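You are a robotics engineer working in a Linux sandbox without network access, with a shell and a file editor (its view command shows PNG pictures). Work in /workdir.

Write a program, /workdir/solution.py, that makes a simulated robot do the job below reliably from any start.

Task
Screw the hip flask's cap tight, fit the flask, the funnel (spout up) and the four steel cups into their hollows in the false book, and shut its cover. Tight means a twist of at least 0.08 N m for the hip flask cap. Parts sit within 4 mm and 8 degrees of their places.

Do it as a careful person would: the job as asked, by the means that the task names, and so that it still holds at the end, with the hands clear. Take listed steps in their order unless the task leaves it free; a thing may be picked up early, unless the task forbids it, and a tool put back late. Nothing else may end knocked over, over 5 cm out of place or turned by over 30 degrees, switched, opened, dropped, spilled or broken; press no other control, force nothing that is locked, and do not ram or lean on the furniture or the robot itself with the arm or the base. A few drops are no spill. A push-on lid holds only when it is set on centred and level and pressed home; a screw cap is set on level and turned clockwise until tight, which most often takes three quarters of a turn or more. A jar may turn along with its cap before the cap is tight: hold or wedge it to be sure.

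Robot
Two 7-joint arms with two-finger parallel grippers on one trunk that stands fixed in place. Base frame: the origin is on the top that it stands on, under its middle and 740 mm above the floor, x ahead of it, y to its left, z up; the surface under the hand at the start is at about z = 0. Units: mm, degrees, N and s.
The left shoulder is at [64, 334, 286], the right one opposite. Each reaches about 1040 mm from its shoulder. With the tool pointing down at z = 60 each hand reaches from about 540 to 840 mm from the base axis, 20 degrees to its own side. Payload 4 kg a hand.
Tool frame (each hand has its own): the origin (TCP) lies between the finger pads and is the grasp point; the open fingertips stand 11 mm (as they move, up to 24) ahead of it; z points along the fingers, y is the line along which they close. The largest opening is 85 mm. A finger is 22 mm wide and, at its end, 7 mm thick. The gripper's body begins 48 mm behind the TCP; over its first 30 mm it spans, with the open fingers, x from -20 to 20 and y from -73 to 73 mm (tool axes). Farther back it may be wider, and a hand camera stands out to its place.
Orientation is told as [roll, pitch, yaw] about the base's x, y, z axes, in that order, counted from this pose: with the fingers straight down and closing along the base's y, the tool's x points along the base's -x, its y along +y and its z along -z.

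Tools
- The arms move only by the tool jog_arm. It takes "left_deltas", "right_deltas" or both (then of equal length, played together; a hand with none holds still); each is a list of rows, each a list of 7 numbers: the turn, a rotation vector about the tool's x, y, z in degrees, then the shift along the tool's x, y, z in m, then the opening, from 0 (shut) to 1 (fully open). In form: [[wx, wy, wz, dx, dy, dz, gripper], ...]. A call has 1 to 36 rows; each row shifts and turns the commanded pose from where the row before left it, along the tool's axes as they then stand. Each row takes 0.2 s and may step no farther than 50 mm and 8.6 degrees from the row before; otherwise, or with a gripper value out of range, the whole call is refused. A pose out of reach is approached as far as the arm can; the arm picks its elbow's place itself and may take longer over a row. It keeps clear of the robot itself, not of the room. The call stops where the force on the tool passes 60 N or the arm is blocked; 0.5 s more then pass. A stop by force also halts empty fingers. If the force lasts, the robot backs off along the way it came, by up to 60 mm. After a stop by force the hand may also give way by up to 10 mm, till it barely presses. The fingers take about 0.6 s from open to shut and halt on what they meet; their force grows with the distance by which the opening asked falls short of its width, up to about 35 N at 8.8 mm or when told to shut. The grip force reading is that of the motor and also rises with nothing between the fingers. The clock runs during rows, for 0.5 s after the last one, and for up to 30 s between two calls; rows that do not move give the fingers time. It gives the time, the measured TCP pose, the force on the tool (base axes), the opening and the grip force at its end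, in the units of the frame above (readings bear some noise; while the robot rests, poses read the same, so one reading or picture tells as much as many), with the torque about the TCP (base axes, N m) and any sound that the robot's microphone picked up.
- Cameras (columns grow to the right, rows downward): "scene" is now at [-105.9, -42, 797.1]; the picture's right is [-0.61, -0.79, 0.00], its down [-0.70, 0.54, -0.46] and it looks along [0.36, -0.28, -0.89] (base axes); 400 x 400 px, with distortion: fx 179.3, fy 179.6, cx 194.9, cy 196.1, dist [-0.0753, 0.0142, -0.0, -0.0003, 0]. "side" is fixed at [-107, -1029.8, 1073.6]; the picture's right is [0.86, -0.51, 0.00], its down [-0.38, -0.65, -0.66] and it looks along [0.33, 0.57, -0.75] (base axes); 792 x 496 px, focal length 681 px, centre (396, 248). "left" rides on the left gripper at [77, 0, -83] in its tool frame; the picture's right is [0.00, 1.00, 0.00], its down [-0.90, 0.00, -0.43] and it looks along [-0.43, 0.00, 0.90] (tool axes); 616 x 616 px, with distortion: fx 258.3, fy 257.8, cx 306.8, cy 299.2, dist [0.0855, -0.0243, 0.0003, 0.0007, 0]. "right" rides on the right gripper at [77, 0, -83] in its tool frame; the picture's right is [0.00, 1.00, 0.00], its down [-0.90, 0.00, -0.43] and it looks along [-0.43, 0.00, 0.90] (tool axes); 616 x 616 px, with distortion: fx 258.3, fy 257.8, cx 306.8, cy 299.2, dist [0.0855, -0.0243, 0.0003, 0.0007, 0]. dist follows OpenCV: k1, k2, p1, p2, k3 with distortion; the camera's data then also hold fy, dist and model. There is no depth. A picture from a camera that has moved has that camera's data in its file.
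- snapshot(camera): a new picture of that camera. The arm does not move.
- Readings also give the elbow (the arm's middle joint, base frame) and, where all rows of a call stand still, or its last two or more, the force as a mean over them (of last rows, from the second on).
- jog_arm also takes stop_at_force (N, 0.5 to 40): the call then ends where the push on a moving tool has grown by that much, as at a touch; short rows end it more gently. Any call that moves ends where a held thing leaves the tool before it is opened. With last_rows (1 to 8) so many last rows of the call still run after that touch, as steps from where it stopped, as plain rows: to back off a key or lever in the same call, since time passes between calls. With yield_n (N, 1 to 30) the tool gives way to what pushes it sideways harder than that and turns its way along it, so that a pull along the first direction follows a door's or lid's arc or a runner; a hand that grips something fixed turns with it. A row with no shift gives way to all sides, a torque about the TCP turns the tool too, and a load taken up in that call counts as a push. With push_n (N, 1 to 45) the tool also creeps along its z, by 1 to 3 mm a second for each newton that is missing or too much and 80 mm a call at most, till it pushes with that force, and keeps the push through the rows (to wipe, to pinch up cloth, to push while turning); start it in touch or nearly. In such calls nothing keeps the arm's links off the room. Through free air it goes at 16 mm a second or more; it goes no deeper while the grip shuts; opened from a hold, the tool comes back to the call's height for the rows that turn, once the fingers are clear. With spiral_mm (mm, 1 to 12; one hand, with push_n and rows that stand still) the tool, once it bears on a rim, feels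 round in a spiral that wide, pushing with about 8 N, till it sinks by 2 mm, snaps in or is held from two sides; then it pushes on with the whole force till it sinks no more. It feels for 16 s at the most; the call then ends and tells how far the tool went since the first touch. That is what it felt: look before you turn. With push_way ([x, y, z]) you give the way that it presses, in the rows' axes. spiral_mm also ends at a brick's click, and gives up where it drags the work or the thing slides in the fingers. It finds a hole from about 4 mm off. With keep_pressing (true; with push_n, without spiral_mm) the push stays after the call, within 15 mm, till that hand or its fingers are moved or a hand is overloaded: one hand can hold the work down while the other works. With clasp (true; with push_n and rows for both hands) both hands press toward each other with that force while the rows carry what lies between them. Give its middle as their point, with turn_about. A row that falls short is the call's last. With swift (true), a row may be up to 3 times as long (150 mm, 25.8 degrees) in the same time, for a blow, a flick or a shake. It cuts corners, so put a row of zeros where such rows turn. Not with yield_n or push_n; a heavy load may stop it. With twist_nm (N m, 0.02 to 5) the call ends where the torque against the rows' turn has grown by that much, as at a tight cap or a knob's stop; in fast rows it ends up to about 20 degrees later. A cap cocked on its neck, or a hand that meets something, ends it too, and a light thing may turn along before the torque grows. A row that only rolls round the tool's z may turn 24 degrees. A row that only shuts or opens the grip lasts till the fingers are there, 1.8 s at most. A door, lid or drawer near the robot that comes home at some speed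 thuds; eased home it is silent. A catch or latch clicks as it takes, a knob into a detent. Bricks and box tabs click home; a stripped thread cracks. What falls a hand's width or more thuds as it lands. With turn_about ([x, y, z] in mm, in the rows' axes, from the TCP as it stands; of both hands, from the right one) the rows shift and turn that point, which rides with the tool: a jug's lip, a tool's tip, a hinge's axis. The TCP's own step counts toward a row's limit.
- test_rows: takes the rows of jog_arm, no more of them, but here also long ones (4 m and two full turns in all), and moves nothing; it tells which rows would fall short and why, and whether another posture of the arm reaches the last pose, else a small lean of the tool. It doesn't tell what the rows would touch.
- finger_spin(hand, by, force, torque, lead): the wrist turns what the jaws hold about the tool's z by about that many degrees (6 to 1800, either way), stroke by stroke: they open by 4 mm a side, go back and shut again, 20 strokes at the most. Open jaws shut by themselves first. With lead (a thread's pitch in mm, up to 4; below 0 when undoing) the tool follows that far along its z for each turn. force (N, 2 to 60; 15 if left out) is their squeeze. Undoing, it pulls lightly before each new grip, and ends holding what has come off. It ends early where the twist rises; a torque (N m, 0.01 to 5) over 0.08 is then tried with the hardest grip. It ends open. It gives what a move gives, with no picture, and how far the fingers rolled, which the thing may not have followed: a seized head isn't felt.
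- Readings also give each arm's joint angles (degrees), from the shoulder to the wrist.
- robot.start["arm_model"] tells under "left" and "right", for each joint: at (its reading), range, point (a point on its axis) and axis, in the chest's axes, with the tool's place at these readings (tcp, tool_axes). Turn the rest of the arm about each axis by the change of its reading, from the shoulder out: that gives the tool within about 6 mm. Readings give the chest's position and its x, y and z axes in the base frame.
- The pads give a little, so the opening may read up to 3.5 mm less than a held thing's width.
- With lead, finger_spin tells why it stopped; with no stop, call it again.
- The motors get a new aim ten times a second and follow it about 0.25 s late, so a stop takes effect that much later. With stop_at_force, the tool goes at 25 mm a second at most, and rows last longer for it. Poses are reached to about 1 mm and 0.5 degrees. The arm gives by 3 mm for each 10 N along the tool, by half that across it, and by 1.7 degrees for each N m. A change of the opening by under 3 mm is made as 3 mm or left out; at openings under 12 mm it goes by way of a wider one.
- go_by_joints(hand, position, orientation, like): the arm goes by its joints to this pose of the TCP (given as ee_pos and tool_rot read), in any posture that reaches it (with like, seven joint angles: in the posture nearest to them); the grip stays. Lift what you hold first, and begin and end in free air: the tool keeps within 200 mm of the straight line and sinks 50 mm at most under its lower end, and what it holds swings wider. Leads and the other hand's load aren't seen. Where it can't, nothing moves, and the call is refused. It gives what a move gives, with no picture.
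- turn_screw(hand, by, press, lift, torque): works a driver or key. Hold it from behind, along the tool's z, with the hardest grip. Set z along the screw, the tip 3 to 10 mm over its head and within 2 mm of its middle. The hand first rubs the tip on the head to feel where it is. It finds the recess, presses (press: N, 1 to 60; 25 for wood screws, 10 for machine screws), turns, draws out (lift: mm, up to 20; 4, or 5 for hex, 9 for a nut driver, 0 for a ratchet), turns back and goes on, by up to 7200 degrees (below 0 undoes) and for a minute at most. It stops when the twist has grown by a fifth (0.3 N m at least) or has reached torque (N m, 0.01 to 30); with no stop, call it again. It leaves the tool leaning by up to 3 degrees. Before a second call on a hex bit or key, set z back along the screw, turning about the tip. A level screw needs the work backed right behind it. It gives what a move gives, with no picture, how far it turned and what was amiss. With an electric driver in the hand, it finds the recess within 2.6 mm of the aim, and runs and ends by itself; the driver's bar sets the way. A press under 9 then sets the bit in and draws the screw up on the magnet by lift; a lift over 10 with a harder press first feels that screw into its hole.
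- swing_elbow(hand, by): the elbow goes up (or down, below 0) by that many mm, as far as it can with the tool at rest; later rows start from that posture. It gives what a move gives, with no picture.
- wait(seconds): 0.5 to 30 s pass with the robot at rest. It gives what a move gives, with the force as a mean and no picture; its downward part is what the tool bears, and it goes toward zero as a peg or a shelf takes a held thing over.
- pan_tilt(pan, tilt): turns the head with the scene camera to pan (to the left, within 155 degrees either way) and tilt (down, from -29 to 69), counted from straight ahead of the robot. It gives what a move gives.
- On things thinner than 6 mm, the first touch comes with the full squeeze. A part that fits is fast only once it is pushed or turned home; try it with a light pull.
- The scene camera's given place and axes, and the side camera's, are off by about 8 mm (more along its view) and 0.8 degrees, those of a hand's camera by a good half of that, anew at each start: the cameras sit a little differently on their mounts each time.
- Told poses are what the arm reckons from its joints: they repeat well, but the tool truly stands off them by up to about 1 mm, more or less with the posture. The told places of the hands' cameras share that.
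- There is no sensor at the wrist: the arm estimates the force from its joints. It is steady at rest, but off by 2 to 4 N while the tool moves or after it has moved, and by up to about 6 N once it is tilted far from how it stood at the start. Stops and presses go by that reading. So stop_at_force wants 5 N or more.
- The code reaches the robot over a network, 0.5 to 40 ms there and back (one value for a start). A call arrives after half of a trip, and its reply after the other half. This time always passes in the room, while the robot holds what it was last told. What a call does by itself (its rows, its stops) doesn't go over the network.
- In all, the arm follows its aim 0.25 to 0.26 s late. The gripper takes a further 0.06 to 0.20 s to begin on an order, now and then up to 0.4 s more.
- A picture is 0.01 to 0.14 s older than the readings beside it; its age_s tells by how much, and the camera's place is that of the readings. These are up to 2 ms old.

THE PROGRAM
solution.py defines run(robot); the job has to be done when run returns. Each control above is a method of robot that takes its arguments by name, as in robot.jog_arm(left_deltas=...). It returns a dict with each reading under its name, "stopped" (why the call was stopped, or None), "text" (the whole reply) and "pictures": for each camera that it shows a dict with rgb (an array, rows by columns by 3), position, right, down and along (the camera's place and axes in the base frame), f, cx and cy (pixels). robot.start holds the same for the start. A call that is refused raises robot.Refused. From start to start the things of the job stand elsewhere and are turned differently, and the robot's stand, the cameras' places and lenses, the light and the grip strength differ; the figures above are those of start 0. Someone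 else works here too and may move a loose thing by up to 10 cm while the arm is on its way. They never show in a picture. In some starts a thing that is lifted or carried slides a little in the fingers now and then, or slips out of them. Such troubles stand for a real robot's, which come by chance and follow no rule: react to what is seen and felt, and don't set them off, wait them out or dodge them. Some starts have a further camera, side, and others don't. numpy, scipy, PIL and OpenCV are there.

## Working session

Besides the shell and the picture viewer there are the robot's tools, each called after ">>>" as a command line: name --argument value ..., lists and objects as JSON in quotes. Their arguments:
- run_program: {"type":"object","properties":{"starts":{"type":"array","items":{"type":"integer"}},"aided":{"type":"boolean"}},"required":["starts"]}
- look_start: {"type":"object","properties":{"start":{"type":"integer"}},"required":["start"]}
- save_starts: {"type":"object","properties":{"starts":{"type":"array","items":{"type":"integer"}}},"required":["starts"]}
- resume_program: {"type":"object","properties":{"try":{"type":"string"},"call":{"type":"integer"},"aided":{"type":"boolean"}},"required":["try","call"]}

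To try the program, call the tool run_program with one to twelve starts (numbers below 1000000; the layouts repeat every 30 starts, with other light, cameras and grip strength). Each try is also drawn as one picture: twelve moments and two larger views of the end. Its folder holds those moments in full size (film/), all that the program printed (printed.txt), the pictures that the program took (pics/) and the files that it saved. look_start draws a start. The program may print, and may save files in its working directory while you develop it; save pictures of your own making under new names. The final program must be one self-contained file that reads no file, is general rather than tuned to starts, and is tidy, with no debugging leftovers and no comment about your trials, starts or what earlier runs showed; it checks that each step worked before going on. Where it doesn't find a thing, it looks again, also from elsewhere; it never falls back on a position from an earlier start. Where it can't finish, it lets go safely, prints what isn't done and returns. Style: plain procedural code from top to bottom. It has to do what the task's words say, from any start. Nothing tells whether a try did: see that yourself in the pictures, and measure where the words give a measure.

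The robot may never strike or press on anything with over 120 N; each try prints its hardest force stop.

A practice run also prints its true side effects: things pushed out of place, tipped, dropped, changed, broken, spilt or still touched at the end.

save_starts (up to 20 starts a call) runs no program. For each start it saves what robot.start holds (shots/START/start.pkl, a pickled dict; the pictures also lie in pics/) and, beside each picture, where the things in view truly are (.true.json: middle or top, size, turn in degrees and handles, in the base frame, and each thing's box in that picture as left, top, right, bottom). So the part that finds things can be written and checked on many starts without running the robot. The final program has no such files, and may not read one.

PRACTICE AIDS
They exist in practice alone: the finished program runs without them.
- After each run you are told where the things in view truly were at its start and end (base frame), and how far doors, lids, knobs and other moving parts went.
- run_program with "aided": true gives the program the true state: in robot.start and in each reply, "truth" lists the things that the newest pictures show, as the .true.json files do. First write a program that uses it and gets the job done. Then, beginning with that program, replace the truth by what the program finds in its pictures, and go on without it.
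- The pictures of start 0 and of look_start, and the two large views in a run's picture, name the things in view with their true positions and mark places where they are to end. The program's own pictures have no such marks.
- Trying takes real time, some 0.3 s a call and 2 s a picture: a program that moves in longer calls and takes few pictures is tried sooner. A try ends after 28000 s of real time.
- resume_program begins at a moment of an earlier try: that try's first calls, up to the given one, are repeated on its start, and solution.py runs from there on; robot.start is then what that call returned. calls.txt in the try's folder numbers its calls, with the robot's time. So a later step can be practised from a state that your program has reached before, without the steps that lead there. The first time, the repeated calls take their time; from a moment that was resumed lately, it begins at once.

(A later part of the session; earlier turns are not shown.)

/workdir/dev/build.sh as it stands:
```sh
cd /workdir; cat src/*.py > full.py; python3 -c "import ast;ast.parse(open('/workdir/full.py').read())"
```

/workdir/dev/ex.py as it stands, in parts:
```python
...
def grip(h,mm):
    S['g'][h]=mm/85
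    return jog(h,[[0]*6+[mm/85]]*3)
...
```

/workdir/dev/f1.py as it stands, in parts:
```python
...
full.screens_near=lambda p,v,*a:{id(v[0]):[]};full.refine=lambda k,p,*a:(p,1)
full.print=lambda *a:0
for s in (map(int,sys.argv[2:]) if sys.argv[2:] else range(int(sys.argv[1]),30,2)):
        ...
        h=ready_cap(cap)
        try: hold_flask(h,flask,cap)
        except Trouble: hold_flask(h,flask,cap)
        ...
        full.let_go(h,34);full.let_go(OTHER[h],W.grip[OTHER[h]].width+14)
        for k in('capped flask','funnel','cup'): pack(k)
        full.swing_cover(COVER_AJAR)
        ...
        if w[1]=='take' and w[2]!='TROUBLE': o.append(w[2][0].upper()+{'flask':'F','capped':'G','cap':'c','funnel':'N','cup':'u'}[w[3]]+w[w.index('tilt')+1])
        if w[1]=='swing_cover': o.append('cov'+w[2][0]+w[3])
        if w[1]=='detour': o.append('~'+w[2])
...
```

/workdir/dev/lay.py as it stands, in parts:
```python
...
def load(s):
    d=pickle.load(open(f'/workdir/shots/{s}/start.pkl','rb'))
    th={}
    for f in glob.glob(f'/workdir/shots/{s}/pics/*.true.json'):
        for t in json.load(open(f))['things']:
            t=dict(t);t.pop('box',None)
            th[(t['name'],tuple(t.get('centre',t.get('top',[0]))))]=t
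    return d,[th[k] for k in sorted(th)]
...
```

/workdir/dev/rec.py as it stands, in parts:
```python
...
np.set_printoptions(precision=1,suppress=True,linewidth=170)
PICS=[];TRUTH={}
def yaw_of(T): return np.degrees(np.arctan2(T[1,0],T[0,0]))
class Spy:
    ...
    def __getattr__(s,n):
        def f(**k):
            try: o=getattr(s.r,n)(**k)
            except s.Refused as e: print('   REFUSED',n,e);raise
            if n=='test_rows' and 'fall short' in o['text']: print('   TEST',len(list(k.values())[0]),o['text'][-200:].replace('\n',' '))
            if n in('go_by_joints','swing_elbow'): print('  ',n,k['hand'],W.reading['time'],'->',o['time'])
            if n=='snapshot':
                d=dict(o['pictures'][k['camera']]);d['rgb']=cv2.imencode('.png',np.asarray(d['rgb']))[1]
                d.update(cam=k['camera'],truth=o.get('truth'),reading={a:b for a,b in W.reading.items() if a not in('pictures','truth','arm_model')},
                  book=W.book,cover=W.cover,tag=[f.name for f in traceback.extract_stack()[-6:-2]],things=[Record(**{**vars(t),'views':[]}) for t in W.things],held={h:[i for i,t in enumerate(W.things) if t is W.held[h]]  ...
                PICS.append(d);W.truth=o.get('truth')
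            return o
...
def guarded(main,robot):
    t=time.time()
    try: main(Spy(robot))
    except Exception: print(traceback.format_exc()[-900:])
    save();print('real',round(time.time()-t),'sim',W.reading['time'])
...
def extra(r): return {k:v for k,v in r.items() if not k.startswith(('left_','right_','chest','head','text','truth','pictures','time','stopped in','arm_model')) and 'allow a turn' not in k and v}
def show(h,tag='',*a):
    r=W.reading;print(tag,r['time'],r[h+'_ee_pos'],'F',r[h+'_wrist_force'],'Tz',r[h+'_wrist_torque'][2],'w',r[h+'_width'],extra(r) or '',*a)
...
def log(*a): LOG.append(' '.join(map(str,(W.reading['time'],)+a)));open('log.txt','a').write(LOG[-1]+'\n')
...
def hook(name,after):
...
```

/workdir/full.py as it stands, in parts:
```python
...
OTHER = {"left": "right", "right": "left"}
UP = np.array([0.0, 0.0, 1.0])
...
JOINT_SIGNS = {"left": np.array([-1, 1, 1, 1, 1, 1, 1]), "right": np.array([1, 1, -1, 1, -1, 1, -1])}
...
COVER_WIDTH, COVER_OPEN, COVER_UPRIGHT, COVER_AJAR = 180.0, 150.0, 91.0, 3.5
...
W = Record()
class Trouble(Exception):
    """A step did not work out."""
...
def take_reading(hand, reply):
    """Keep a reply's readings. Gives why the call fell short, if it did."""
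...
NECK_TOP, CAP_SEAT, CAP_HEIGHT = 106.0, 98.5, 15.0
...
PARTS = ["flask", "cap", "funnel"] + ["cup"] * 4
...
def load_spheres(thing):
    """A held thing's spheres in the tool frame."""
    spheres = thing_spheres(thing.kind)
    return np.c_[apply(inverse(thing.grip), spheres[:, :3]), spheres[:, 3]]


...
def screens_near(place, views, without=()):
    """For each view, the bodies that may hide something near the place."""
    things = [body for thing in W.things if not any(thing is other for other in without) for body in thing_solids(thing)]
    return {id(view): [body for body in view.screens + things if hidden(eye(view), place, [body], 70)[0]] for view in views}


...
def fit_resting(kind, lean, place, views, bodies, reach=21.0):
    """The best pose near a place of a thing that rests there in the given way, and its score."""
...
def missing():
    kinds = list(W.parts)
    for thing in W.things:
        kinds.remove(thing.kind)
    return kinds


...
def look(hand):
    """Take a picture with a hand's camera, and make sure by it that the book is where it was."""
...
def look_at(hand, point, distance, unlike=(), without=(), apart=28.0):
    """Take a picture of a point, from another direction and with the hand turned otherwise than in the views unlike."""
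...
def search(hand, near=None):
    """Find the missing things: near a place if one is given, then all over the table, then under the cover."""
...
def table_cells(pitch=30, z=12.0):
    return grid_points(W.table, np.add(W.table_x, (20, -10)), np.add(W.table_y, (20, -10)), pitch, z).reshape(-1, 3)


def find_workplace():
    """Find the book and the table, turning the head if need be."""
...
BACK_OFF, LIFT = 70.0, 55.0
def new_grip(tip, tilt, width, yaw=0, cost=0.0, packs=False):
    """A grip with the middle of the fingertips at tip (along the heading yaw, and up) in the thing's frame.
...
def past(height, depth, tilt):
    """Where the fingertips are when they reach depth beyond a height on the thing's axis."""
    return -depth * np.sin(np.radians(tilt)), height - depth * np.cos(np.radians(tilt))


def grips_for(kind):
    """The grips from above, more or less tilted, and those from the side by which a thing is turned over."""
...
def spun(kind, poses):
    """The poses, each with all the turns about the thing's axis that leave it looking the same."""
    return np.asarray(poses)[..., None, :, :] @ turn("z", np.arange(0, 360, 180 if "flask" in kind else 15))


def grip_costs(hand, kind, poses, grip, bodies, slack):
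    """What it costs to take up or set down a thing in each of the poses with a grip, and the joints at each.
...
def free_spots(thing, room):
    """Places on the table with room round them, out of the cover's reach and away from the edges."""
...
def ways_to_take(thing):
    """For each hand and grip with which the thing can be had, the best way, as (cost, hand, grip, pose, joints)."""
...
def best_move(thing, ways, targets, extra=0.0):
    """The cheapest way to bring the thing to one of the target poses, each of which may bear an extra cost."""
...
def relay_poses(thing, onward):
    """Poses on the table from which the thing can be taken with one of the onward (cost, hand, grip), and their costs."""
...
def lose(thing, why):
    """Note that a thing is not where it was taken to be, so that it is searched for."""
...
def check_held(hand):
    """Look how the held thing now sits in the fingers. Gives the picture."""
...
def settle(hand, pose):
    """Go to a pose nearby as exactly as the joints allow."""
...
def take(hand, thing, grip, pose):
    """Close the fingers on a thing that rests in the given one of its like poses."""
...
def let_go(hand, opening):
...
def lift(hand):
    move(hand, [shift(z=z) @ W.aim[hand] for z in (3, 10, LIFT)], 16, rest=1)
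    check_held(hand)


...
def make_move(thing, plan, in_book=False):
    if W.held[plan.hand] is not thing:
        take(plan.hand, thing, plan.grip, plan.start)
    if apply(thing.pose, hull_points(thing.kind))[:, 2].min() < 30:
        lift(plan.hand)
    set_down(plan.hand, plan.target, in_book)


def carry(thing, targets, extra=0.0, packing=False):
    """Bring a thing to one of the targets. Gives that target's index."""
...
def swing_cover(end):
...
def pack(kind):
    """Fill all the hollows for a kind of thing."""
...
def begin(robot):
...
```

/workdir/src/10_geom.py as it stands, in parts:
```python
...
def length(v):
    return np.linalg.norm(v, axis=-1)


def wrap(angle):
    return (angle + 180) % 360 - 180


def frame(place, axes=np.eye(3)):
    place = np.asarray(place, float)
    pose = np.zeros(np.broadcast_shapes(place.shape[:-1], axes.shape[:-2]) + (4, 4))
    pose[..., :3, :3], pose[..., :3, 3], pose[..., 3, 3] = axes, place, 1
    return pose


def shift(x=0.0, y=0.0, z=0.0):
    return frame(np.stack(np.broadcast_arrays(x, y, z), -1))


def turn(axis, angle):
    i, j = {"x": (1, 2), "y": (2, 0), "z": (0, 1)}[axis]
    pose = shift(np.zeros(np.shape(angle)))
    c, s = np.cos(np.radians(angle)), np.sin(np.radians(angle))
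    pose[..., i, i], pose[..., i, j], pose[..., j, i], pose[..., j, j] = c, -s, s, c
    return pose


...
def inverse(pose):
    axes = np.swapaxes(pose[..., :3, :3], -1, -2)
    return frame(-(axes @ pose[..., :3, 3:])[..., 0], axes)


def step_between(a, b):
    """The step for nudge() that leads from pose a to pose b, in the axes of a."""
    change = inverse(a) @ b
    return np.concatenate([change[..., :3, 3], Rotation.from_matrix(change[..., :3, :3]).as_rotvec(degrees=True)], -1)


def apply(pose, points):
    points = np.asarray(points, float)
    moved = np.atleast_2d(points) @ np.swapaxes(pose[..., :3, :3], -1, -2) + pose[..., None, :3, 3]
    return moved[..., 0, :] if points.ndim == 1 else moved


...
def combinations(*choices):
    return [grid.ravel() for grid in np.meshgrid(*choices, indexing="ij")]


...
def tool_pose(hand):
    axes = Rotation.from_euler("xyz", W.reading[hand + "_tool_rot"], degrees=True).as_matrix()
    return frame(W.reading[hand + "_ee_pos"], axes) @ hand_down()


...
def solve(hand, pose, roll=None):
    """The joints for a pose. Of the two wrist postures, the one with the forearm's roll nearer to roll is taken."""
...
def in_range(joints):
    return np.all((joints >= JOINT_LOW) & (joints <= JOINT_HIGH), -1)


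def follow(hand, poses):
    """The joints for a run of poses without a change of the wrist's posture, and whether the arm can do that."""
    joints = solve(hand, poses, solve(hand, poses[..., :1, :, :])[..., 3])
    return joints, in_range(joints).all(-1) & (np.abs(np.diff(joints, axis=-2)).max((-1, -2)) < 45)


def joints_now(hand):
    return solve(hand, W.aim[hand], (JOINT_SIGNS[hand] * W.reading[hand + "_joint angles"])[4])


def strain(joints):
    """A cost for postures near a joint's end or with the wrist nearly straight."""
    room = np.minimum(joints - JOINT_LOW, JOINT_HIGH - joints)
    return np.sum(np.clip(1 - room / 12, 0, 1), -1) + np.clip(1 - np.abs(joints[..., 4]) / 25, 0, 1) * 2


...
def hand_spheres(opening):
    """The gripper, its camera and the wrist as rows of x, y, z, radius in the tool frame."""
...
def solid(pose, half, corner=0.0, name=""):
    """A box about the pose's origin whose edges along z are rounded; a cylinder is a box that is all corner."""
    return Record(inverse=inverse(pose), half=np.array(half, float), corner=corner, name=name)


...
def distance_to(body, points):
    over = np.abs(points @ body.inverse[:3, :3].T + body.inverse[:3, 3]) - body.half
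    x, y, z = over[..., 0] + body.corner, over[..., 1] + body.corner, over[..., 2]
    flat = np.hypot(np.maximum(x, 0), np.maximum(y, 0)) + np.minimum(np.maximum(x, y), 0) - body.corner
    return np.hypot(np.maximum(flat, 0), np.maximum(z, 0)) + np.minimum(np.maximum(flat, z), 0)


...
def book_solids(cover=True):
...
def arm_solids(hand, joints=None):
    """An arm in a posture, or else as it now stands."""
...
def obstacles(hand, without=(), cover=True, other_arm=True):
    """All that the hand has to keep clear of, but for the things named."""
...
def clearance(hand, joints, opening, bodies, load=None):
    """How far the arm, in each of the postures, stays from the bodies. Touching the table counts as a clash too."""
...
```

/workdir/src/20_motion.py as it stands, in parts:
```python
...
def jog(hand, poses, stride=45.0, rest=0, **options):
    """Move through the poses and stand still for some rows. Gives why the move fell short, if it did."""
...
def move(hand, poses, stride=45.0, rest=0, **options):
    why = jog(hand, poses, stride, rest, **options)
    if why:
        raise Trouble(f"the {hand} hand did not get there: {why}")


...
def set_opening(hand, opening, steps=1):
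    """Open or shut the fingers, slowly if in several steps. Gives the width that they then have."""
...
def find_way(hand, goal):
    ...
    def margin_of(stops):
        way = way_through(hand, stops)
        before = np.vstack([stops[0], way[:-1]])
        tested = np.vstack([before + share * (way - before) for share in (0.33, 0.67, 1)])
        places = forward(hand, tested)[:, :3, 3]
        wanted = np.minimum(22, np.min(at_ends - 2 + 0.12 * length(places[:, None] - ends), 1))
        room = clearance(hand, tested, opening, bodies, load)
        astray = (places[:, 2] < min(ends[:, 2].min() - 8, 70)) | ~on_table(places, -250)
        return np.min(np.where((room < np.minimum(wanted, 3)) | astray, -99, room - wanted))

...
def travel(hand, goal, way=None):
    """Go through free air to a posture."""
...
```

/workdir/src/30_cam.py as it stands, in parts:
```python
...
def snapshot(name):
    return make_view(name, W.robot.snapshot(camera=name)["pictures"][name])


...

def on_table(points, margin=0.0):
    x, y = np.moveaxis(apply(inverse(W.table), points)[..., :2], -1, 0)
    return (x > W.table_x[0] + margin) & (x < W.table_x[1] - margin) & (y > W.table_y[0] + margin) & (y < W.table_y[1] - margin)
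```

```bash
cd /workdir
cat > src/80_cap.py <<'E'
# ---------------------------------------------------------------- the cap

def the(kind):
    """The nearest thing of a kind that is not packed yet, searching for it if need be."""
    if kind in missing() or W.last_seen is not None:
        free = [hand for hand in OTHER if W.held[hand] is None]
        search(min(free, key=lambda hand: length(W.shoulder[hand] - W.book[:3, 3])), W.last_seen)
        W.last_seen = None
    loose = [thing for thing in W.things if thing.kind == kind and thing.hollow is None]
    if not loose:
        raise Trouble(f"a {kind} is nowhere to be seen")
    return min(loose, key=lambda thing: min([way[0] for way in ways_to_take(thing)], default=np.inf)) if loose[1:] else loose[0]


def ready_cap(cap):
    """Move the cap, if need be, to where a hand can take it from straight above. Gives that hand."""
    for _ in range(5):
        ways = ways_to_take(cap)
        square = [way for way in ways if way[2].packs and way[0] < 25]
        if square:
            return min(square, key=lambda way: way[0])[1]
        if min([way[0] for way in ways], default=np.inf) > 20 and W.cover > 120 and distance_to(book_solids()[-1], cap.pose[:3, 3]) < 150:
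            swing_cover(COVER_UPRIGHT)
            continue
        hands = [hand for hand in W.calibrated if W.held[hand] is None or W.held[hand] is cap]
        onward = [(0 if grip.packs else 30, hand, grip) for hand in hands for grip in grips_for("cap") if grip.tilt in (0, 60)]
        plan = best_move(cap, ways, *relay_poses(cap, onward))
        if np.isinf(plan.cost):
            break
        make_move(cap, plan)
    raise Trouble("there is no way to take the cap")


def turning_poses(hand, axis, tool):
    """The tool's pose turned clockwise about the z axis of a frame, from one end of the wrist's roll to the other."""
    poses = axis @ turn("z", np.arange(0, 360, 8)) @ inverse(axis) @ tool
    roll = solve(hand, poses)[:, 5]
    return poses[np.argsort(roll)][np.abs(np.sort(roll)) < 155]


def room_to_turn(hand, place, bodies):
    """The clearance of a hand that turns the cap of a flask standing at a place; below 0 if it is out of reach."""
    joints = solve(hand, turning_poses(hand, frame(place), frame(place + CAP_SEAT * UP) @ grips_for("cap")[0].pose)[::3])
    return clearance(hand, joints, 30, bodies).min() if in_range(joints).all() and strain(joints).min() < 0.7 else -1.0


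def stand_flask(hand, flask, cap):
    """Stand the flask, unless it already stands so, where the hand can turn above it and it can turn along."""
    bodies = obstacles(hand, [flask, cap], other_arm=False)
    free = min(distance_to(body, flask.pose[:3, 3] + z * UP) for body in bodies for z in (3, 35, 90))
    if flask.grip is None and flask.pose[2, 2] > 0.99 and free > 33 and room_to_turn(hand, flask.pose[:3, 3], bodies) > 10:
        return
    spots = np.array([spot for spot in free_spots(flask, 70) if room_to_turn(hand, spot, bodies) > 20])
    if not len(spots):
        raise Trouble("there is no room to cap the flask")
    spots = spots[np.argsort(length(spots - flask.pose[:3, 3]))[:30]]
    carry(flask, (frame(spots)[:, None] @ turn("z", np.arange(0, 180, 20))).reshape(-1, 4, 4))


def flask_below(flask, view, reach):
    """The pose of the standing flask in a picture taken from over its neck, however it is turned."""
    place = flask.pose[:3, 3] * (1, 1, 0)
    pose, score = fit_resting("flask", 0, place, [view], screens_near(place, [view], [flask]), reach)
    print("below", round(score, 2), step_between(flask.pose, pose))
    if score < 0.28:
        lose(flask, "does not stand where it did")
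    return min(spun("flask", pose), key=lambda like: length(step_between(flask.pose, like)))


def set_cap_on(hand, flask, cap):
    """Fetch the cap and set it level on the neck, with the wrist wound back."""
    if cap.grip is None:
        ways = [way for way in ways_to_take(cap) if way[2].packs and way[1] == hand]
        if not ways:
            raise Trouble("the cap cannot be taken from above")
        take(hand, cap, *min(ways, key=lambda way: way[0])[2:4])
        lift(hand)
    over = frame(apply(flask.pose, (NECK_TOP + 35) * UP))
    travel(hand, solve(hand, turning_poses(hand, over, over @ cap.grip)[0]))
    spin = turn("z", np.degrees(np.arctan2(cap.pose[1, 0], cap.pose[0, 0])))
    for height in (10, 3):
        flask.pose = flask_below(flask, check_held(hand), 9)
        settle(hand, frame(apply(flask.pose, (NECK_TOP + height) * UP)) @ spin @ cap.grip)
    jog(hand, [shift(z=-12) @ W.aim[hand]], 1.5, stop_at_force=7)


def thread_cap(hand, flask, cap):
    """Press the cap lightly and turn it, stroke by stroke, till it is down and the flask turns along."""
    for _ in range(4):
        poses = turning_poses(hand, frame(cap.pose[:3, 3]), W.aim[hand])
        move(hand, poses[np.argmin(length(step_between(W.aim[hand], poses))) + 1:], push_n=6)
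        W.aim[hand] = tool_pose(hand)
        before, flask.pose = flask.pose, flask_below(flask, look(hand), 6)
        if abs(step_between(before, flask.pose)[5]) > 8 and cap.pose[2, 3] < CAP_SEAT + 3:
            return
        W.held[hand] = None
        set_opening(hand, 30)
        move(hand, poses[::-1], rest=1)
        set_opening(hand, 8, 3)
        W.held[hand], cap.pose = cap, tool_pose(hand) @ inverse(cap.grip)
    raise Trouble("the cap does not catch on the thread")


def meeting(hand, flask):
    """Where to hold the flask by its cap, as low as can be, for the other hand to grip its body: the pose and that grip."""
    helper, spots = OTHER[hand], table_cells(50, 0)
    spots = spots[on_table(spots, 110) & (length((spots - W.shoulder[helper])[:, :2]) < 1020)]
    heights, yaws = combinations((12, 35, 70, 110, 160), np.arange(0, 360, 15))
    poses = (frame(spots)[:, None] @ shift(z=heights) @ turn("z", yaws)).reshape(-1, 4, 4)
    joints = solve(hand, poses @ flask.grip)
    poses = poses[in_range(joints) & (joints[:, 5] < 30) & (strain(joints) < 0.7)]
    holds = [new_grip(past(height, depth, tilt), tilt, width, yaw)
             for tilt, height in ((90, 45), (75, 38), (-90, 50), (-75, 50), (-60, 50)) for depth, width, yaw in ((5, 20, 0), (14, 58, 90))]
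    bodies = {side: obstacles(side, [flask], other_arm=False) for side in OTHER}
    costs, postures = map(np.array, zip(*[grip_costs(helper, flask.kind, poses, hold, bodies[helper], 24) for hold in holds]))
    costs += poses[:, 2, 3] / 12 + length(poses[:, :3, 3] - flask.pose[:3, 3]) / 100
    found = []
    for i, j in zip(*np.unravel_index(np.argsort(costs, None)[:min(np.isfinite(costs).sum(), 400)], costs.shape)):
        holder = hand_spheres(holds[i].width)
        balls = [solid(frame(centre), [radius] * 3, radius, "arm")
                 for centre, radius in zip(apply(poses[j] @ holds[i].pose, holder[:, :3]), holder[:, 3]) if 15 < radius < 30]
        turning = solve(hand, poses[j] @ turn("z", -np.arange(0, 121, 20)) @ flask.grip)
        room = min(clearance(hand, turning, 18, arm_solids(helper, postures[i, j])[:5] + balls).min(),
                   clearance(hand, turning, 18, bodies[hand], load_spheres(flask)).min())
        if room > 8:
            found.append((costs[i, j] + 100 / room, poses[j], holds[i]))
        if len(found) == 20:
            break
    if not found:
        raise Trouble("there is no place where both hands reach the flask")
    return min(found, key=lambda choice: choice[0])[1:]


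def hold_body(hand, flask):
    """Bring the flask, which hangs by its cap from the hand, between the fingers of the other hand."""
    helper = OTHER[hand]
    pose, hold = meeting(hand, flask)
    W.shunned.append((helper, pose @ hold.pose))
    travel(hand, solve(hand, pose @ flask.grip))
    check_held(hand)
    settle(hand, pose @ flask.grip)
    set_opening(helper, hold.width + 24)
    travel(helper, follow(helper, pose @ hold.pose @ shift(z=[0, -BACK_OFF]))[0][1])
    move(helper, [pose @ hold.pose], 6, rest=1, stop_at_force=12)
    settle(helper, pose @ hold.pose)
    if abs(set_opening(helper, hold.width - 10, 5) - hold.width) > 4.5:
        let_go(helper, hold.width + 24)
        raise Trouble("the other hand has not got hold of the flask")
    return hold


E
cat > dev/sol_cap.py <<'E'
import sys; sys.path.insert(0,'/workdir/dev')
from rec import *
def run(robot): guarded(main,robot)
def tr(): return [(t['name'][-3:],t['centre'],t['yaw'],t['tilt']) for t in W.truth if 'flask' in t['name']]
def rel():
    d={t['name']:t['yaw'] for t in W.truth};return d.get('hip flask'),d.get('hip flask cap')
def main(robot):
    begin(robot);find_workplace()
    flask,cap=the('flask'),the('cap')
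    h=ready_cap(cap);o=OTHER[h]
    stand_flask(h,flask,cap)
    set_cap_on(h,flask,cap);snapshot(h);show(h,'down',tr(),cap.pose[2,3])
    thread_cap(h,flask,cap);show(h,'threaded',tr(),cap.pose[2,3])
    W.things=[t for t in W.things if t is not cap];W.parts=['capped flask']+PARTS[2:];flask.kind='capped flask'
    W.held[h]=flask;flask.grip=inverse(flask.pose)@tool_pose(h);lift(h)
    hold=hold_body(h,flask);snapshot(h);show(o,'hold',tr())
    def rd(tag):
        W.reading=robot.wait(seconds=1);snapshot(h);print(tag,round(yaw_of(tool_pose(h)),1),rel(),W.reading[h+'_wrist_torque'][2],W.reading[o+'_wrist_torque'][2],W.reading[h+'_wrist_force'],extra(W.reading) or '')
    rd('0')
    for i in range(12):
        jog(h,[W.aim[h]@turn('z',4)]);rd(extra(W.reading) or '')
    jog(h,[W.aim[h]@turn('z',-2)]);rd('back')
    let_go(o,hold.width+24);rd('free');check_held(h)
    for k in('capped flask','funnel','cup'): pack(k)
    look_at(h,apply(W.book,(0,0,25)),230)
    swing_cover(COVER_AJAR)
E
python3 - <<'E'
p='src/20_motion.py';s=open(p).read()
s=s.replace("| ~on_table(places, -250)","| (inland(places) < min(inland(ends).min() - 80, -250))")
open(p,'w').write(s)
p='src/30_cam.py';s=open(p).read()
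i=s.index("def on_table")
s=s[:i]+'''def inland(points):
    """How far the points lie inside the edges of the table."""
    x, y = np.moveaxis(apply(inverse(W.table), points)[..., :2], -1, 0)
    return np.min([x - W.table_x[0], W.table_x[1] - x, y - W.table_y[0], W.table_y[1] - y], 0)


'''
open(p,'w').write(s)
import re,glob
for p in glob.glob('src/*.py'):
    s=open(p).read();s2=re.sub(r"on_table\((\w+), (\d+)\)",r"(inland(\1) > \2)",s).replace("spots[(inland(spots) > 110)]","spots[inland(spots) > 110]")
    open(p,'w').write(s2)
p='src/10_geom.py';s=open(p).read()
s=s.replace('''    return solve(hand, W.aim[hand], (JOINT_SIGNS[hand] * W.reading[hand + "_joint angles"])[4])
''','''    read = np.delete(JOINT_SIGNS[hand] * W.reading[hand + "_joint angles"], 2)
    return read + wrap(solve(hand, W.aim[hand], read[3]) - read)
''')
open(p,'w').write(s)
p='dev/rec.py';s=open(p).read()
s=re.sub(r"hook\('stations'.*\n","""hook('meeting',lambda r,*a:f"{np.int32(r[0][:3,3])} tilt {r[1].tilt} w{r[1].width}")\n""",s)
open(p,'w').write(s)
p='dev/f1.py';s=open(p).read()
a=s.index("        try: hold_flask");b=s.index("        for k in('capped")
s=s[:a]+'''        stand_flask(h,flask,cap);set_cap_on(h,flask,cap);W.things=[x for x in W.things if x is not cap];W.parts=['capped flask']+PARTS[2:];flask.kind='capped flask'
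        flask.pose=flask.pose@turn('z',s*37);W.held[h]=flask;flask.grip=inverse(flask.pose)@tool_pose(h);lift(h)
        hold=full.hold_body(h,flask);full.let_go(OTHER[h],hold.width+24)
'''+s[b:]
s=s.replace("full.print=lambda *a:0","""full.print=lambda *a:0;full.flask_below=lambda f,*a:f.pose
_m=full.meeting
def mt(h,f):
    r=_m(h,f);W.robot.w[OTHER[h]]=r[1].width;return r
full.meeting=mt""").replace("        if w[1]=='swing_cover'","        if w[1]=='meeting' and w[2]!='TROUBLE': o.append('M'+w[w.index('tilt')-1]+w[w.index('tilt')+1]+w[w.index('tilt')+2])\n        if w[1]=='swing_cover'")
open(p,'w').write(s)
E
sh dev/build.sh; cp dev/sol_cap.py solution.py; cd dev; export OMP_NUM_THREADS=1; python3 f1.py v 9 | cut -c1-200
```

```text
9 229s cpu17 Rc0 M35]-75w20 ~NOWAY RG80 RN0 Ru0 Ru-15 Ru-15 Ru-30 covr3.5 ok
22.1 take right cap tilt 0 w18.5 f0.1 
35.7 meeting [ 614 -478   35] tilt -75 w20 (9s)
59.2 plan_carry capped flask [ 614 -478   35] right tilt 0 w18.5 cost 34 cover 150 final False to [ 580 -655    0] 
59.2 detour NOWAY [ -43.8   73.5   60.2 -127.5   39.1  -36.4] [120.  -17.6 114.4  -0.   83.2 -90. ] 
74.0 plan_carry capped flask [ 580 -655    0] right tilt 80 w58 cost 12 cover 150 final True to [ 293 -278   17] 
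86.0 take right capped flask tilt 80 w58 f0.1 
101.9 plan_carry funnel [ 363 -573    0] right tilt 0 w8.6 cost 3 cover 150 final True to [ 454 -241    7] 
109.8 take right funnel tilt 0 w8.6 f0.1 
122.2 plan_carry cup [ 483 -529    0] right tilt 0 w37 cost 2 cover 150 final True to [ 423 -326    7] 
130.5 take right cup tilt 0 w37 f0.1 
142.1 plan_carry cup [ 285 -454    0] right tilt -15 w37 cost 4 cover 150 final True to [ 371 -338    7] 
149.4 take right cup tilt -15 w37 f0.1 
160.4 plan_carry cup [158 -81   0] right tilt -15 w37 cost 10 cover 150 final True to [ 476 -314    7] 
173.4 take right cup tilt -15 w37 f0.1 
187.4 plan_carry cup [  31 -206    0] right tilt -30 w37 cost 16 cover 150 final True to [ 318 -351    7] 
198.1 take right cup tilt -30 w37 f0.1 
229.3 swing_cover right 3.5 
```

>>> run_program --starts '[9]' --aided true

```text
start 9: the program ran to its end; ended at 156 s after 99 calls; force stops 0; side effects: wk flask is still touched; wk cap is still touched; picture: runs/017_start9/film.png
truly, at the start (base frame, mm): false book middle [387.0, -287.0, 24.0], turned -77.0 degrees; hip flask middle [272.0, -589.0, 53.0], turned 12.0 degrees; small steel funnel middle [363.0, -573.0, 19.0], turned -133.0 degrees; steel cup middle [285.0, -454.0, 18.0], turned -139.0 degrees; steel cup middle [483.0, -529.0, 18.0], turned 156.0 degrees; steel cup middle [158.0, -81.0, 18.0], turned 53.0 degrees; steel cup middle [31.0, -206.0, 18.0], turned 104.0 degrees; hip flask cap middle [373.0, -664.0, 8.0], turned -16.0 degrees; book cover middle [349.0, -123.0, 94.0], turned to 150.0 degrees (shut 0.0, open 150.0)
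truly, at the end (base frame, mm): false book middle [387.0, -287.0, 24.0], turned -77.0 degrees; hip flask middle [615.0, -479.0, 89.0], turned -75.0 degrees; small steel funnel middle [363.0, -573.0, 19.0], turned -133.0 degrees; steel cup middle [285.0, -454.0, 18.0], turned -139.0 degrees; steel cup middle [483.0, -529.0, 18.0], turned 156.0 degrees; steel cup middle [158.0, -81.0, 18.0], turned 53.0 degrees; steel cup middle [31.0, -206.0, 18.0], turned 104.0 degrees; hip flask cap middle [615.0, -478.0, 141.0], turned 41.0 degrees; book cover middle [349.0, -123.0, 94.0], turned to 150.0 degrees (shut 0.0, open 150.0)
truly, parts that move: book cover turns from 0 (shut) to 150 (open) degrees: 150 at the start, 150 to 150 on the way, 150 at the end
   swing_elbow right 12.4 -> 13.6
   swing_elbow right 21.9 -> 24.4
   swing_elbow right 31.7 -> 33.1
   swing_elbow right 34.9 -> 36.0
   swing_elbow right 44.9 -> 46.1
below 0.62 [ 1.3 -0.2  0.   0.   0.  -0.7]
below 0.65 [-0.2  0.   0.   0.   0.   0.9]
down 104.3 [271.3, -589.6, 126.0] F [-0.7, -2.0, 3.6] Tz 0.19 w 18.5  [('ask', [271.0, -589.0, 53.0], 12.0, 1), ('cap', [271.0, -589.0, 107.0], 54.0, 1)] 99.15717360975286
below 0.75 [ -1.6  -0.2   0.    0.    0.  -17.1]
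threaded 113.3 [271.8, -590.1, 124.4] F [-2.1, -0.1, 6.8] Tz 0.14 w 18.5  [('ask', [271.0, -590.0, 53.0], -5.0, 0), ('cap', [271.0, -590.0, 106.0], 111.0, 0)] 97.55395395796758
hold 154.8 [610.6, -460.8, 89.7] F [2.1, 0.4, 2.8] Tz 0.33 w 20.0  [('ask', [615.0, -479.0, 89.0], -75.0, 0), ('cap', [615.0, -479.0, 141.0], 41.0, 0)]
Traceback (most recent call last):
  File "/workdir/dev/rec.py", line 27, in guarded
    try: main(Spy(robot))
         ~~~~^^^^^^^^^^^^
  File "solution.py", line 19, in main
    rd('0')
    ~~^^^^^
  File "solution.py", line 18, in rd
    W.reading=robot.wait(seconds=1);snapshot(h);print(tag,round(yaw_of(tool_pose(h)),1),rel(),W.reading[h+'_wrist_torque'][2],W.reading[o+'_wrist_torque'][2],W.reading[h+'_wrist_force'],extra(W.reading) or '')
                                                                                        ~~~^^
  File "solution.py", line 6, in rel
    d={t['name']:t['yaw'] for t in W.truth};return d.get('hip flask'),d.get('hip flask cap')
                 ~^^^^^^^
KeyError: 'yaw'

real 200 sim 156.4
```

```bash
cd /workdir && python3 - <<'E'
p='dev/rec.py';s=open(p).read()
s=s.replace("        def f(**k):\n","        def f(**k):\n            NC[0]+=1\n").replace("PICS=[];","NC=[0];PICS=[];")
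s=s.replace("if n in('go_by_joints','swing_elbow'): print('  ',n,k['hand'],W.reading['time'],'->',o['time'])","if n in('go_by_joints','swing_elbow'): log(n,k['hand'],'->',o['time'])")
s=s.replace("print('   TEST',len","log('TEST',len")
s+='''
def checkpoint(name):
    for v in W.book_views+[v for t in W.things for v in t.views]: v.fields.clear()
    pickle.dump({k:v for k,v in vars(W).items() if k!='robot'},open(f'/workdir/dev/ck_{name}.pkl','wb'));print('CHECKPOINT',name,NC[0])
def restore(name,robot):
    vars(W).update(pickle.load(open(f'/workdir/dev/ck_{name}.pkl','rb')));W.robot=robot
'''
open(p,'w').write(s)
p='dev/sol_cap.py';s=open(p).read()
s=s.replace("t['name']:t['yaw']","t['name']:t.get('yaw')").replace("    def rd(tag)","    checkpoint('hold')\n    def rd(tag)")
open(p,'w').write(s)
E
cp dev/sol_cap.py solution.py; tail -n +14 runs/017_start9/log.txt | cut -c1-200
```

```text
79.3 search missing [] pics 14 (79s)
87.2 check_resting cap [0.67, 0.69] err[-0.5 -0.4 -0.5] tilt 0/0 
92.7 take right cap tilt 0 w18.5 f27.0 (12s)
94.3 check_held 0.55 w18.5 [-0.2  0.7  0.7  0.9] err[-0.4 -1.  -1.2] tilt 1/0 pic15 
97.0 check_held 0.51 w18.5 [ 0.6  0.7 -0.1  1.3] err[ 0.7 -0.2  0.3] tilt 1/1 pic16 
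100.7 check_held 0.53 w18.5 [0.7 0.4 0.  0.7] err[ 0.8  0.3 -0.1] tilt 1/1 pic17 
115.2 check_held 0.68 w18.5 [ 2.   0.7 99.   0.8] err[-0.1  0.  -1.4] tilt 0/0 pic20 
115.2 meeting [ 614 -478   35] tilt -75 w20 (8s)
132.9 check_held 0.69 w18.5 [ 1.7  0.2 98.6  0.8] err[ 0.4 -0.6 -0.9] tilt 1/0 pic21 
```

>>> run_program --starts '[9]' --aided true

```text
start 9: the program ran to its end; ended at 204 s after 154 calls; force stops 0; side effects: none; picture: runs/018_start9/film.png
truly, at the start (base frame, mm): false book middle [387.0, -287.0, 24.0], turned -77.0 degrees; hip flask middle [272.0, -589.0, 53.0], turned 12.0 degrees; small steel funnel middle [363.0, -573.0, 19.0], turned -133.0 degrees; steel cup middle [285.0, -454.0, 18.0], turned -139.0 degrees; steel cup middle [483.0, -529.0, 18.0], turned 156.0 degrees; steel cup middle [158.0, -81.0, 18.0], turned 53.0 degrees; steel cup middle [31.0, -206.0, 18.0], turned 104.0 degrees; hip flask cap middle [373.0, -664.0, 8.0], turned -16.0 degrees; book cover middle [349.0, -123.0, 94.0], turned to 150.0 degrees (shut 0.0, open 150.0)
truly, at the end (base frame, mm): false book middle [387.0, -287.0, 24.0], turned -77.0 degrees; hip flask middle [650.0, -584.0, 53.0], turned -134.0 degrees; small steel funnel middle [363.0, -573.0, 19.0], turned -133.0 degrees; steel cup middle [285.0, -454.0, 18.0], turned -139.0 degrees; steel cup middle [483.0, -529.0, 18.0], turned 156.0 degrees; steel cup middle [158.0, -81.0, 18.0], turned 53.0 degrees; steel cup middle [31.0, -206.0, 18.0], turned 104.0 degrees; hip flask cap middle [650.0, -584.0, 105.0], turned -63.0 degrees; book cover middle [349.0, -123.0, 94.0], turned to 150.0 degrees (shut 0.0, open 150.0)
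truly, parts that move: book cover turns from 0 (shut) to 150 (open) degrees: 150 at the start, 150 to 150 on the way, 150 at the end
below 0.66 [ 0.9 -0.1  0.   0.   0.   0.6]
below 0.64 [-0.   0.1  0.   0.   0.   0.2]
down 100.9 [271.9, -589.4, 126.3] F [-0.1, 0.1, 1.3] Tz 0.15 w 18.5 {'stopped': "stopped in row 9 (right hand): the force on the tool changed by as much as was asked; the commanded pose now lies on the row's line, as far along as the tool got"} [('ask', [272.0, -590.0, 53.0], 12.0, 1), ('cap', [272.0, -589.0, 107.0], 54.0, 1)] 99.40844837129488
below 0.76 [ -0.   -1.6   0.    0.    0.  162.2]
threaded 109.9 [272.5, -590.8, 125.0] F [0.9, 0.3, 6.0] Tz 0.11 w 18.5  [('ask', [273.0, -591.0, 53.0], -6.0, 0), ('cap', [272.0, -591.0, 106.0], 111.0, 0)] 98.10811597474093
hold 151.0 [610.5, -460.8, 90.4] F [2.3, 0.8, 2.9] Tz 0.0 w 20.0  [('ask', [614.0, -479.0, 89.0], -75.0, 0), ('cap', [615.0, -479.0, 142.0], 41.0, 0)]
CHECKPOINT hold 94
0 86.0 (-75.0, 41.0) 0.05 -0.01 [1.3, 0.3, 0.0] 
 82.4 (-75.0, 37.0) 0.02 0.21 [-0.8, -0.8, -0.7] 
 78.3 (-75.0, 33.0) 0.05 0.01 [-0.7, -0.5, -2.2] 
 74.5 (-75.0, 29.0) -0.05 0.01 [0.7, -0.2, -0.7] 
 70.4 (-75.0, 25.0) 0.08 -0.14 [0.4, -1.7, -0.3] 
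 66.2 (-75.0, 21.0) -0.01 -0.17 [-1.9, -1.9, 0.0] 
 62.4 (-75.0, 18.0) -0.02 -0.05 [-0.9, -1.0, -0.5] 
 58.4 (-75.0, 13.0) 0.11 0.06 [-1.0, -0.2, 0.3] 
 54.5 (-75.0, 10.0) 0.24 -0.06 [0.8, -1.5, -2.7] 
 50.6 (-75.0, 6.0) 0.03 0.1 [0.1, -3.2, -0.8] 
 46.3 (-75.0, 1.0) -0.13 0.04 [0.8, -1.2, -0.3] 
 42.2 (-75.0, -3.0) 0.18 0.1 [-0.3, -1.4, -1.2] 
 38.6 (-75.0, -6.0) 0.11 0.14 [-0.7, -0.5, -0.2] 
back 40.1 (-75.0, -5.0) 0.06 0.17 [-1.0, -1.0, 1.0] 
free 40.1 (-75.0, -5.0) 0.07 0.13 [0.0, -1.0, -0.4] 
ty[carry(thing, W.book @ np.array(empty), packing=True)]
                         ~~~~~^^^^^^^^^^^^^^^^^^^^^^^^^^^^^^^^^^^^^^^^^^^^^^^
  File "/workdir/full.py", line 1482, in carry
    make_move(thing, plan, packing and plan.final)
    ~~~~~~~~~^^^^^^^^^^^^^^^^^^^^^^^^^^^^^^^^^^^^^
  File "/workdir/full.py", line 1471, in make_move
    set_down(plan.hand, plan.target, in_book)
    ~~~~~~~~^^^^^^^^^^^^^^^^^^^^^^^^^^^^^^^^^
  File "/workdir/full.py", line 1463, in set_down
    check_resting(hand, thing)
    ~~~~~~~~~~~~~^^^^^^^^^^^^^
  File "/workdir/dev/rec.py", line 58, in g
    try: r=f(*a,**k)
           ~^^^^^^^^
  File "/workdir/full.py", line 1367, in check_resting
    lose(thing, "is not where it was")
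    ~~~~^^^^^^^^^^^^^^^^^^^^^^^^^^^^^^
  File "/workdir/full.py", line 1354, in lose
    raise Trouble(f"the {thing.kind} {why}")
full.Trouble: the capped flask is not where it was

real 288 sim 204.0
```

```bash
cd /workdir && tail -n 8 runs/018_start9/log.txt | cut -c1-200; cat > solution.py <<'E'
import sys; sys.path.insert(0,'/workdir/dev')
from rec import *
def run(robot): guarded(main,robot)
def rel():
    d={t['name']:t for t in W.truth};f,c=d['hip flask'],d['hip flask cap'];return f['yaw'],c['yaw'],c['centre'][2]-f['centre'][2]
def main(robot):
    restore('hold',robot);h,o='right','left'
    def rd(tag):
        R=[robot.wait(seconds=.5) for _ in range(8)];W.reading=R[-1];snapshot(h)
        print(tag,round(yaw_of(tool_pose(h)),1),rel(),[np.mean([r[s+'_wrist_torque'][2] for r in R]).round(2).item() for s in(h,o)],W.reading[h+'_wrist_force'][2])
    rd('0')
    jog(h,[W.aim[h]@turn('z',40)]);rd('')
    for i in range(16):
        jog(h,[W.aim[h]@turn('z',8)]);rd(extra(W.reading) or '')
E
```

```text
111.8 check_held 0.70 w18.5 [ 1.5  0.4 99.   0.9] err[-0.1  0.4 -1.2] tilt 0/0 pic20 
111.8 meeting [ 614 -478   35] tilt -75 w20 (9s)
129.7 check_held 0.71 w18.5 [ 1.6  0.1 99.4  1. ] err[-0.1  0.2 -1.6] tilt 0/0 pic21 
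186.8 check_held 0.13 w18.5 [ 1.6  0.1 99.4  1. ] err[-0.  -0.3 -1.6] tilt 1/0 pic38 
186.8 plan_carry capped flask [ 615 -479   34] right tilt 0 w18.5 cost 35 cover 150 final False to [ 650 -584    0] 
186.8 detour NOWAY [ -43.8   73.5   60.2 -127.5   39.1  -36.4] [120.  -17.6 114.4  -0.   83.2 -90. ] 
197.6 check_held 0.12 w18.5 [ 1.6  0.1 99.4  1. ] err[ 0.2 -0.2 -1.1] tilt 0/0 pic39 
204.0 check_resting TROUBLE the capped flask is not where it was [0.12, 0.2]
```

>>> resume_program --try "018_start9" --call 94 --aided true

```text
start 9: the program ran to its end; ended at 309 s after 179 calls; force stops 0; side effects: wk flask is still touched; wk cap is still touched; picture: runs/019_start9/film.png
truly, at the start (base frame, mm): false book middle [387.0, -287.0, 24.0], turned -77.0 degrees; hip flask middle [272.0, -589.0, 53.0], turned 12.0 degrees; small steel funnel middle [363.0, -573.0, 19.0], turned -133.0 degrees; steel cup middle [285.0, -454.0, 18.0], turned -139.0 degrees; steel cup middle [483.0, -529.0, 18.0], turned 156.0 degrees; steel cup middle [158.0, -81.0, 18.0], turned 53.0 degrees; steel cup middle [31.0, -206.0, 18.0], turned 104.0 degrees; hip flask cap middle [373.0, -664.0, 8.0], turned -16.0 degrees; book cover middle [349.0, -123.0, 94.0], turned to 150.0 degrees (shut 0.0, open 150.0)
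truly, at the end (base frame, mm): false book middle [387.0, -287.0, 24.0], turned -77.0 degrees; hip flask middle [614.0, -479.0, 89.0], turned -75.0 degrees; small steel funnel middle [363.0, -573.0, 19.0], turned -133.0 degrees; steel cup middle [285.0, -454.0, 18.0], turned -139.0 degrees; steel cup middle [483.0, -529.0, 18.0], turned 156.0 degrees; steel cup middle [158.0, -81.0, 18.0], turned 53.0 degrees; steel cup middle [31.0, -206.0, 18.0], turned 104.0 degrees; hip flask cap middle [614.0, -479.0, 141.0], turned -127.0 degrees; book cover middle [349.0, -123.0, 94.0], turned to 150.0 degrees (shut 0.0, open 150.0)
truly, parts that move: book cover turns from 0 (shut) to 150 (open) degrees: 150 at the start, 150 to 150 on the way, 150 at the end
0 86.0 (-75.0, 41.0, 53.0) [0.05, -0.02] -0.1
 46.2 (-75.0, 1.0, 52.0) [0.18, 0.07] 0.0
 38.2 (-75.0, -7.0, 52.0) [0.3, -0.15] 0.6
 30.2 (-75.0, -15.0, 53.0) [0.0, -0.29] -2.3
 22.4 (-75.0, -22.0, 52.0) [0.07, -0.31] -1.6
 14.5 (-75.0, -30.0, 52.0) [-0.04, -0.13] -1.0
 6.4 (-75.0, -39.0, 52.0) [0.21, -0.15] -1.9
 -1.6 (-75.0, -46.0, 52.0) [0.02, -0.16] -1.6
 -9.5 (-75.0, -54.0, 52.0) [0.07, -0.17] -2.4
 -17.7 (-75.0, -63.0, 52.0) [0.19, 0.24] -2.1
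 -25.7 (-75.0, -71.0, 52.0) [0.13, 0.1] -0.2
 -33.6 (-75.0, -79.0, 52.0) [0.33, 0.22] -2.0
 -41.5 (-75.0, -86.0, 52.0) [0.01, 0.08] -1.7
 -49.7 (-75.0, -95.0, 52.0) [0.08, -0.07] -2.8
 -57.6 (-75.0, -103.0, 52.0) [-0.03, -0.18] -1.9
 -65.7 (-75.0, -111.0, 52.0) [0.1, -0.02] -2.9
 -73.7 (-75.0, -119.0, 52.0) [0.14, 0.08] -1.5
 -81.6 (-75.0, -127.0, 52.0) [0.18, 0.04] -1.5
real 266 sim 308.9
```

```bash
cd /workdir && cat > solution.py <<'E'
import sys; sys.path.insert(0,'/workdir/dev')
from rec import *
def run(robot): guarded(main,robot)
def rel():
    d={t['name']:t for t in W.truth};f,c=d['hip flask'],d['hip flask cap'];return f['yaw'],c['yaw'],c['centre'][2]-f['centre'][2]
def main(robot):
    restore('hold',robot);h,o='right','left'
    def rd(tag):
        snapshot(o);snapshot(h)
        print(tag,W.reading['time'],round(yaw_of(tool_pose(h)),1),rel(),[W.reading[s+'_wrist_torque'][2] for s in(h,o)],W.reading[h+'_wrist_force'][2],W.reading[h+'_ee_pos'][2])
    rd('0');print([t for t in W.truth if 'cap' in t['name']])
    for i in range(6):
        take_reading(h,robot.finger_spin(hand=h,by=120,lead=1.5,force=25,torque=.2));rd(extra(W.reading) or '')
    print(W.reading['text'][-400:])
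E
```

```text
(no output)
```

>>> resume_program --try "018_start9" --call 94 --aided true

```text
start 9: the program ran to its end; ended at 231 s after 20 calls; force stops 0; side effects: wk flask is still touched; picture: runs/020_start9/film.png
truly, at the start (base frame, mm): false book middle [387.0, -287.0, 24.0], turned -77.0 degrees; hip flask middle [272.0, -589.0, 53.0], turned 12.0 degrees; small steel funnel middle [363.0, -573.0, 19.0], turned -133.0 degrees; steel cup middle [285.0, -454.0, 18.0], turned -139.0 degrees; steel cup middle [483.0, -529.0, 18.0], turned 156.0 degrees; steel cup middle [158.0, -81.0, 18.0], turned 53.0 degrees; steel cup middle [31.0, -206.0, 18.0], turned 104.0 degrees; hip flask cap middle [373.0, -664.0, 8.0], turned -16.0 degrees; book cover middle [349.0, -123.0, 94.0], turned to 150.0 degrees (shut 0.0, open 150.0)
truly, at the end (base frame, mm): false book middle [387.0, -287.0, 24.0], turned -77.0 degrees; hip flask middle [614.0, -479.0, 89.0], turned -75.0 degrees; small steel funnel middle [363.0, -573.0, 19.0], turned -133.0 degrees; steel cup middle [285.0, -454.0, 18.0], turned -139.0 degrees; steel cup middle [483.0, -529.0, 18.0], turned 156.0 degrees; steel cup middle [158.0, -81.0, 18.0], turned 53.0 degrees; steel cup middle [31.0, -206.0, 18.0], turned 104.0 degrees; hip flask cap middle [614.0, -479.0, 139.0], turned -33.0 degrees; book cover middle [349.0, -123.0, 94.0], turned to 150.0 degrees (shut 0.0, open 150.0)
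truly, parts that move: book cover turns from 0 (shut) to 150 (open) degrees: 150 at the start, 150 to 150 on the way, 150 at the end
0 151.0 86.0 (-75.0, 41.0, 53.0) [0.05, 0.0] -0.1 161.0
[{'name': 'hip flask cap', 'centre': [615.0, -479.0, 142.0], 'size': [19.0, 19.0, 15.0], 'yaw': 41.0, 'tilt': 0, 'foot_top_z': [134.0, 149.0]}]
{'fingers rolled': 120.0, 'strokes': 2} 158.7 -33.8 (-75.0, -79.0, 52.0) [0.06, -0.04] 0.3 160.3
{'fingers rolled': 120.0, 'strokes': 2} 166.6 -153.8 (-75.0, 161.0, 51.0) [0.08, 0.26] -0.4 160.2
{'fingers rolled': 120.0, 'strokes': 2} 182.8 -153.7 (-75.0, 41.0, 51.0) [0.11, 0.33] 0.0 159.4
{'stopped': 'the twist at the wrist rose to the torque asked for', 'fingers rolled': 60.0, 'strokes': 3} 205.1 -112.2 (-75.0, -33.0, 50.0) [0.19, -0.05] -1.2 158.3
{'stopped': 'the twist at the wrist rose to the torque asked for', 'fingers rolled': 2.0, 'strokes': 2} 216.6 -115.5 (-75.0, -33.0, 50.0) [-0.06, 0.11] -0.8 158.6
{'stopped': 'the twist at the wrist rose to the torque asked for', 'fingers rolled': 20.0, 'strokes': 2} 230.5 -139.1 (-75.0, -33.0, 50.0) [0.17, 0.07] 0.4 157.8
t_wrist_torque: [0.12, -0.17, 0.17]
right_width: 28.5
right_finger_force: 0.0
right_joint angles: [2.7, 46.0, 34.5, 71.1, -24.2, 70.6, -107.7]
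right_elbow: [365.0, -322.1, 574.9]
chest position: [-0.0, 0.1, 285.8]
chest axes: [[1.0, 0.0, 0.0], [0.0, 1.0, 0.0], [0.0, 0.0, 1.0]]
head pan, tilt: [-47.0, 57.3]
fingers rolled: 20.0
strokes: 2
stopped: the twist at the wrist rose to the torque asked for
real 137 sim 230.5
```

```bash
cd /workdir
cat > solution.py <<'E'
import sys; sys.path.insert(0,'/workdir/dev')
from rec import *
def run(robot): guarded(main,robot)
def rel():
    d={t['name']:t for t in W.truth};f,c=d['hip flask'],d['hip flask cap'];return f['yaw'],c['yaw'],c['centre'][2]-f['centre'][2]
def main(robot):
    restore('hold',robot);h,o='right','left'
    def rd(tag):
        snapshot(h)
        print(tag,W.reading['time'],round(yaw_of(tool_pose(h)),1),rel(),[W.reading[s+'_wrist_torque'][2] for s in(h,o)],W.reading[h+'_wrist_force'],W.reading[h+'_finger_force'],W.reading[h+'_joint angles'][6],extra(W.reading) or '')
    def back(a):
        set_opening(h,30);move(h,[W.aim[h]@turn('z',-x) for x in np.linspace(0,a,5)[1:]]);set_opening(h,0,3)
    def many(n,step):
        T=[]
        for i in range(n):
            jog(h,[W.aim[h]@turn('z',step)@shift(z=step/180)]);T.append([W.reading[s+'_wrist_torque'][2] for s in(h,o)])
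            if extra(W.reading): print(extra(W.reading))
        print(np.mean(T,0).round(3).tolist(),np.std(T,0).round(3).tolist());rd('many')
    rd('0');many(20,8);back(200);rd('back')
    jog(h,[W.aim[h]@turn('z',x)@shift(z=x/180) for x in(60,120,180,220)],twist_nm=.2);rd('stroke')
    back(220)
    jog(h,[W.aim[h]@turn('z',x)@shift(z=x/180) for x in(50,100)],twist_nm=.2);rd('stroke')
    many(20,3)
E
```

```text
(no output)
```

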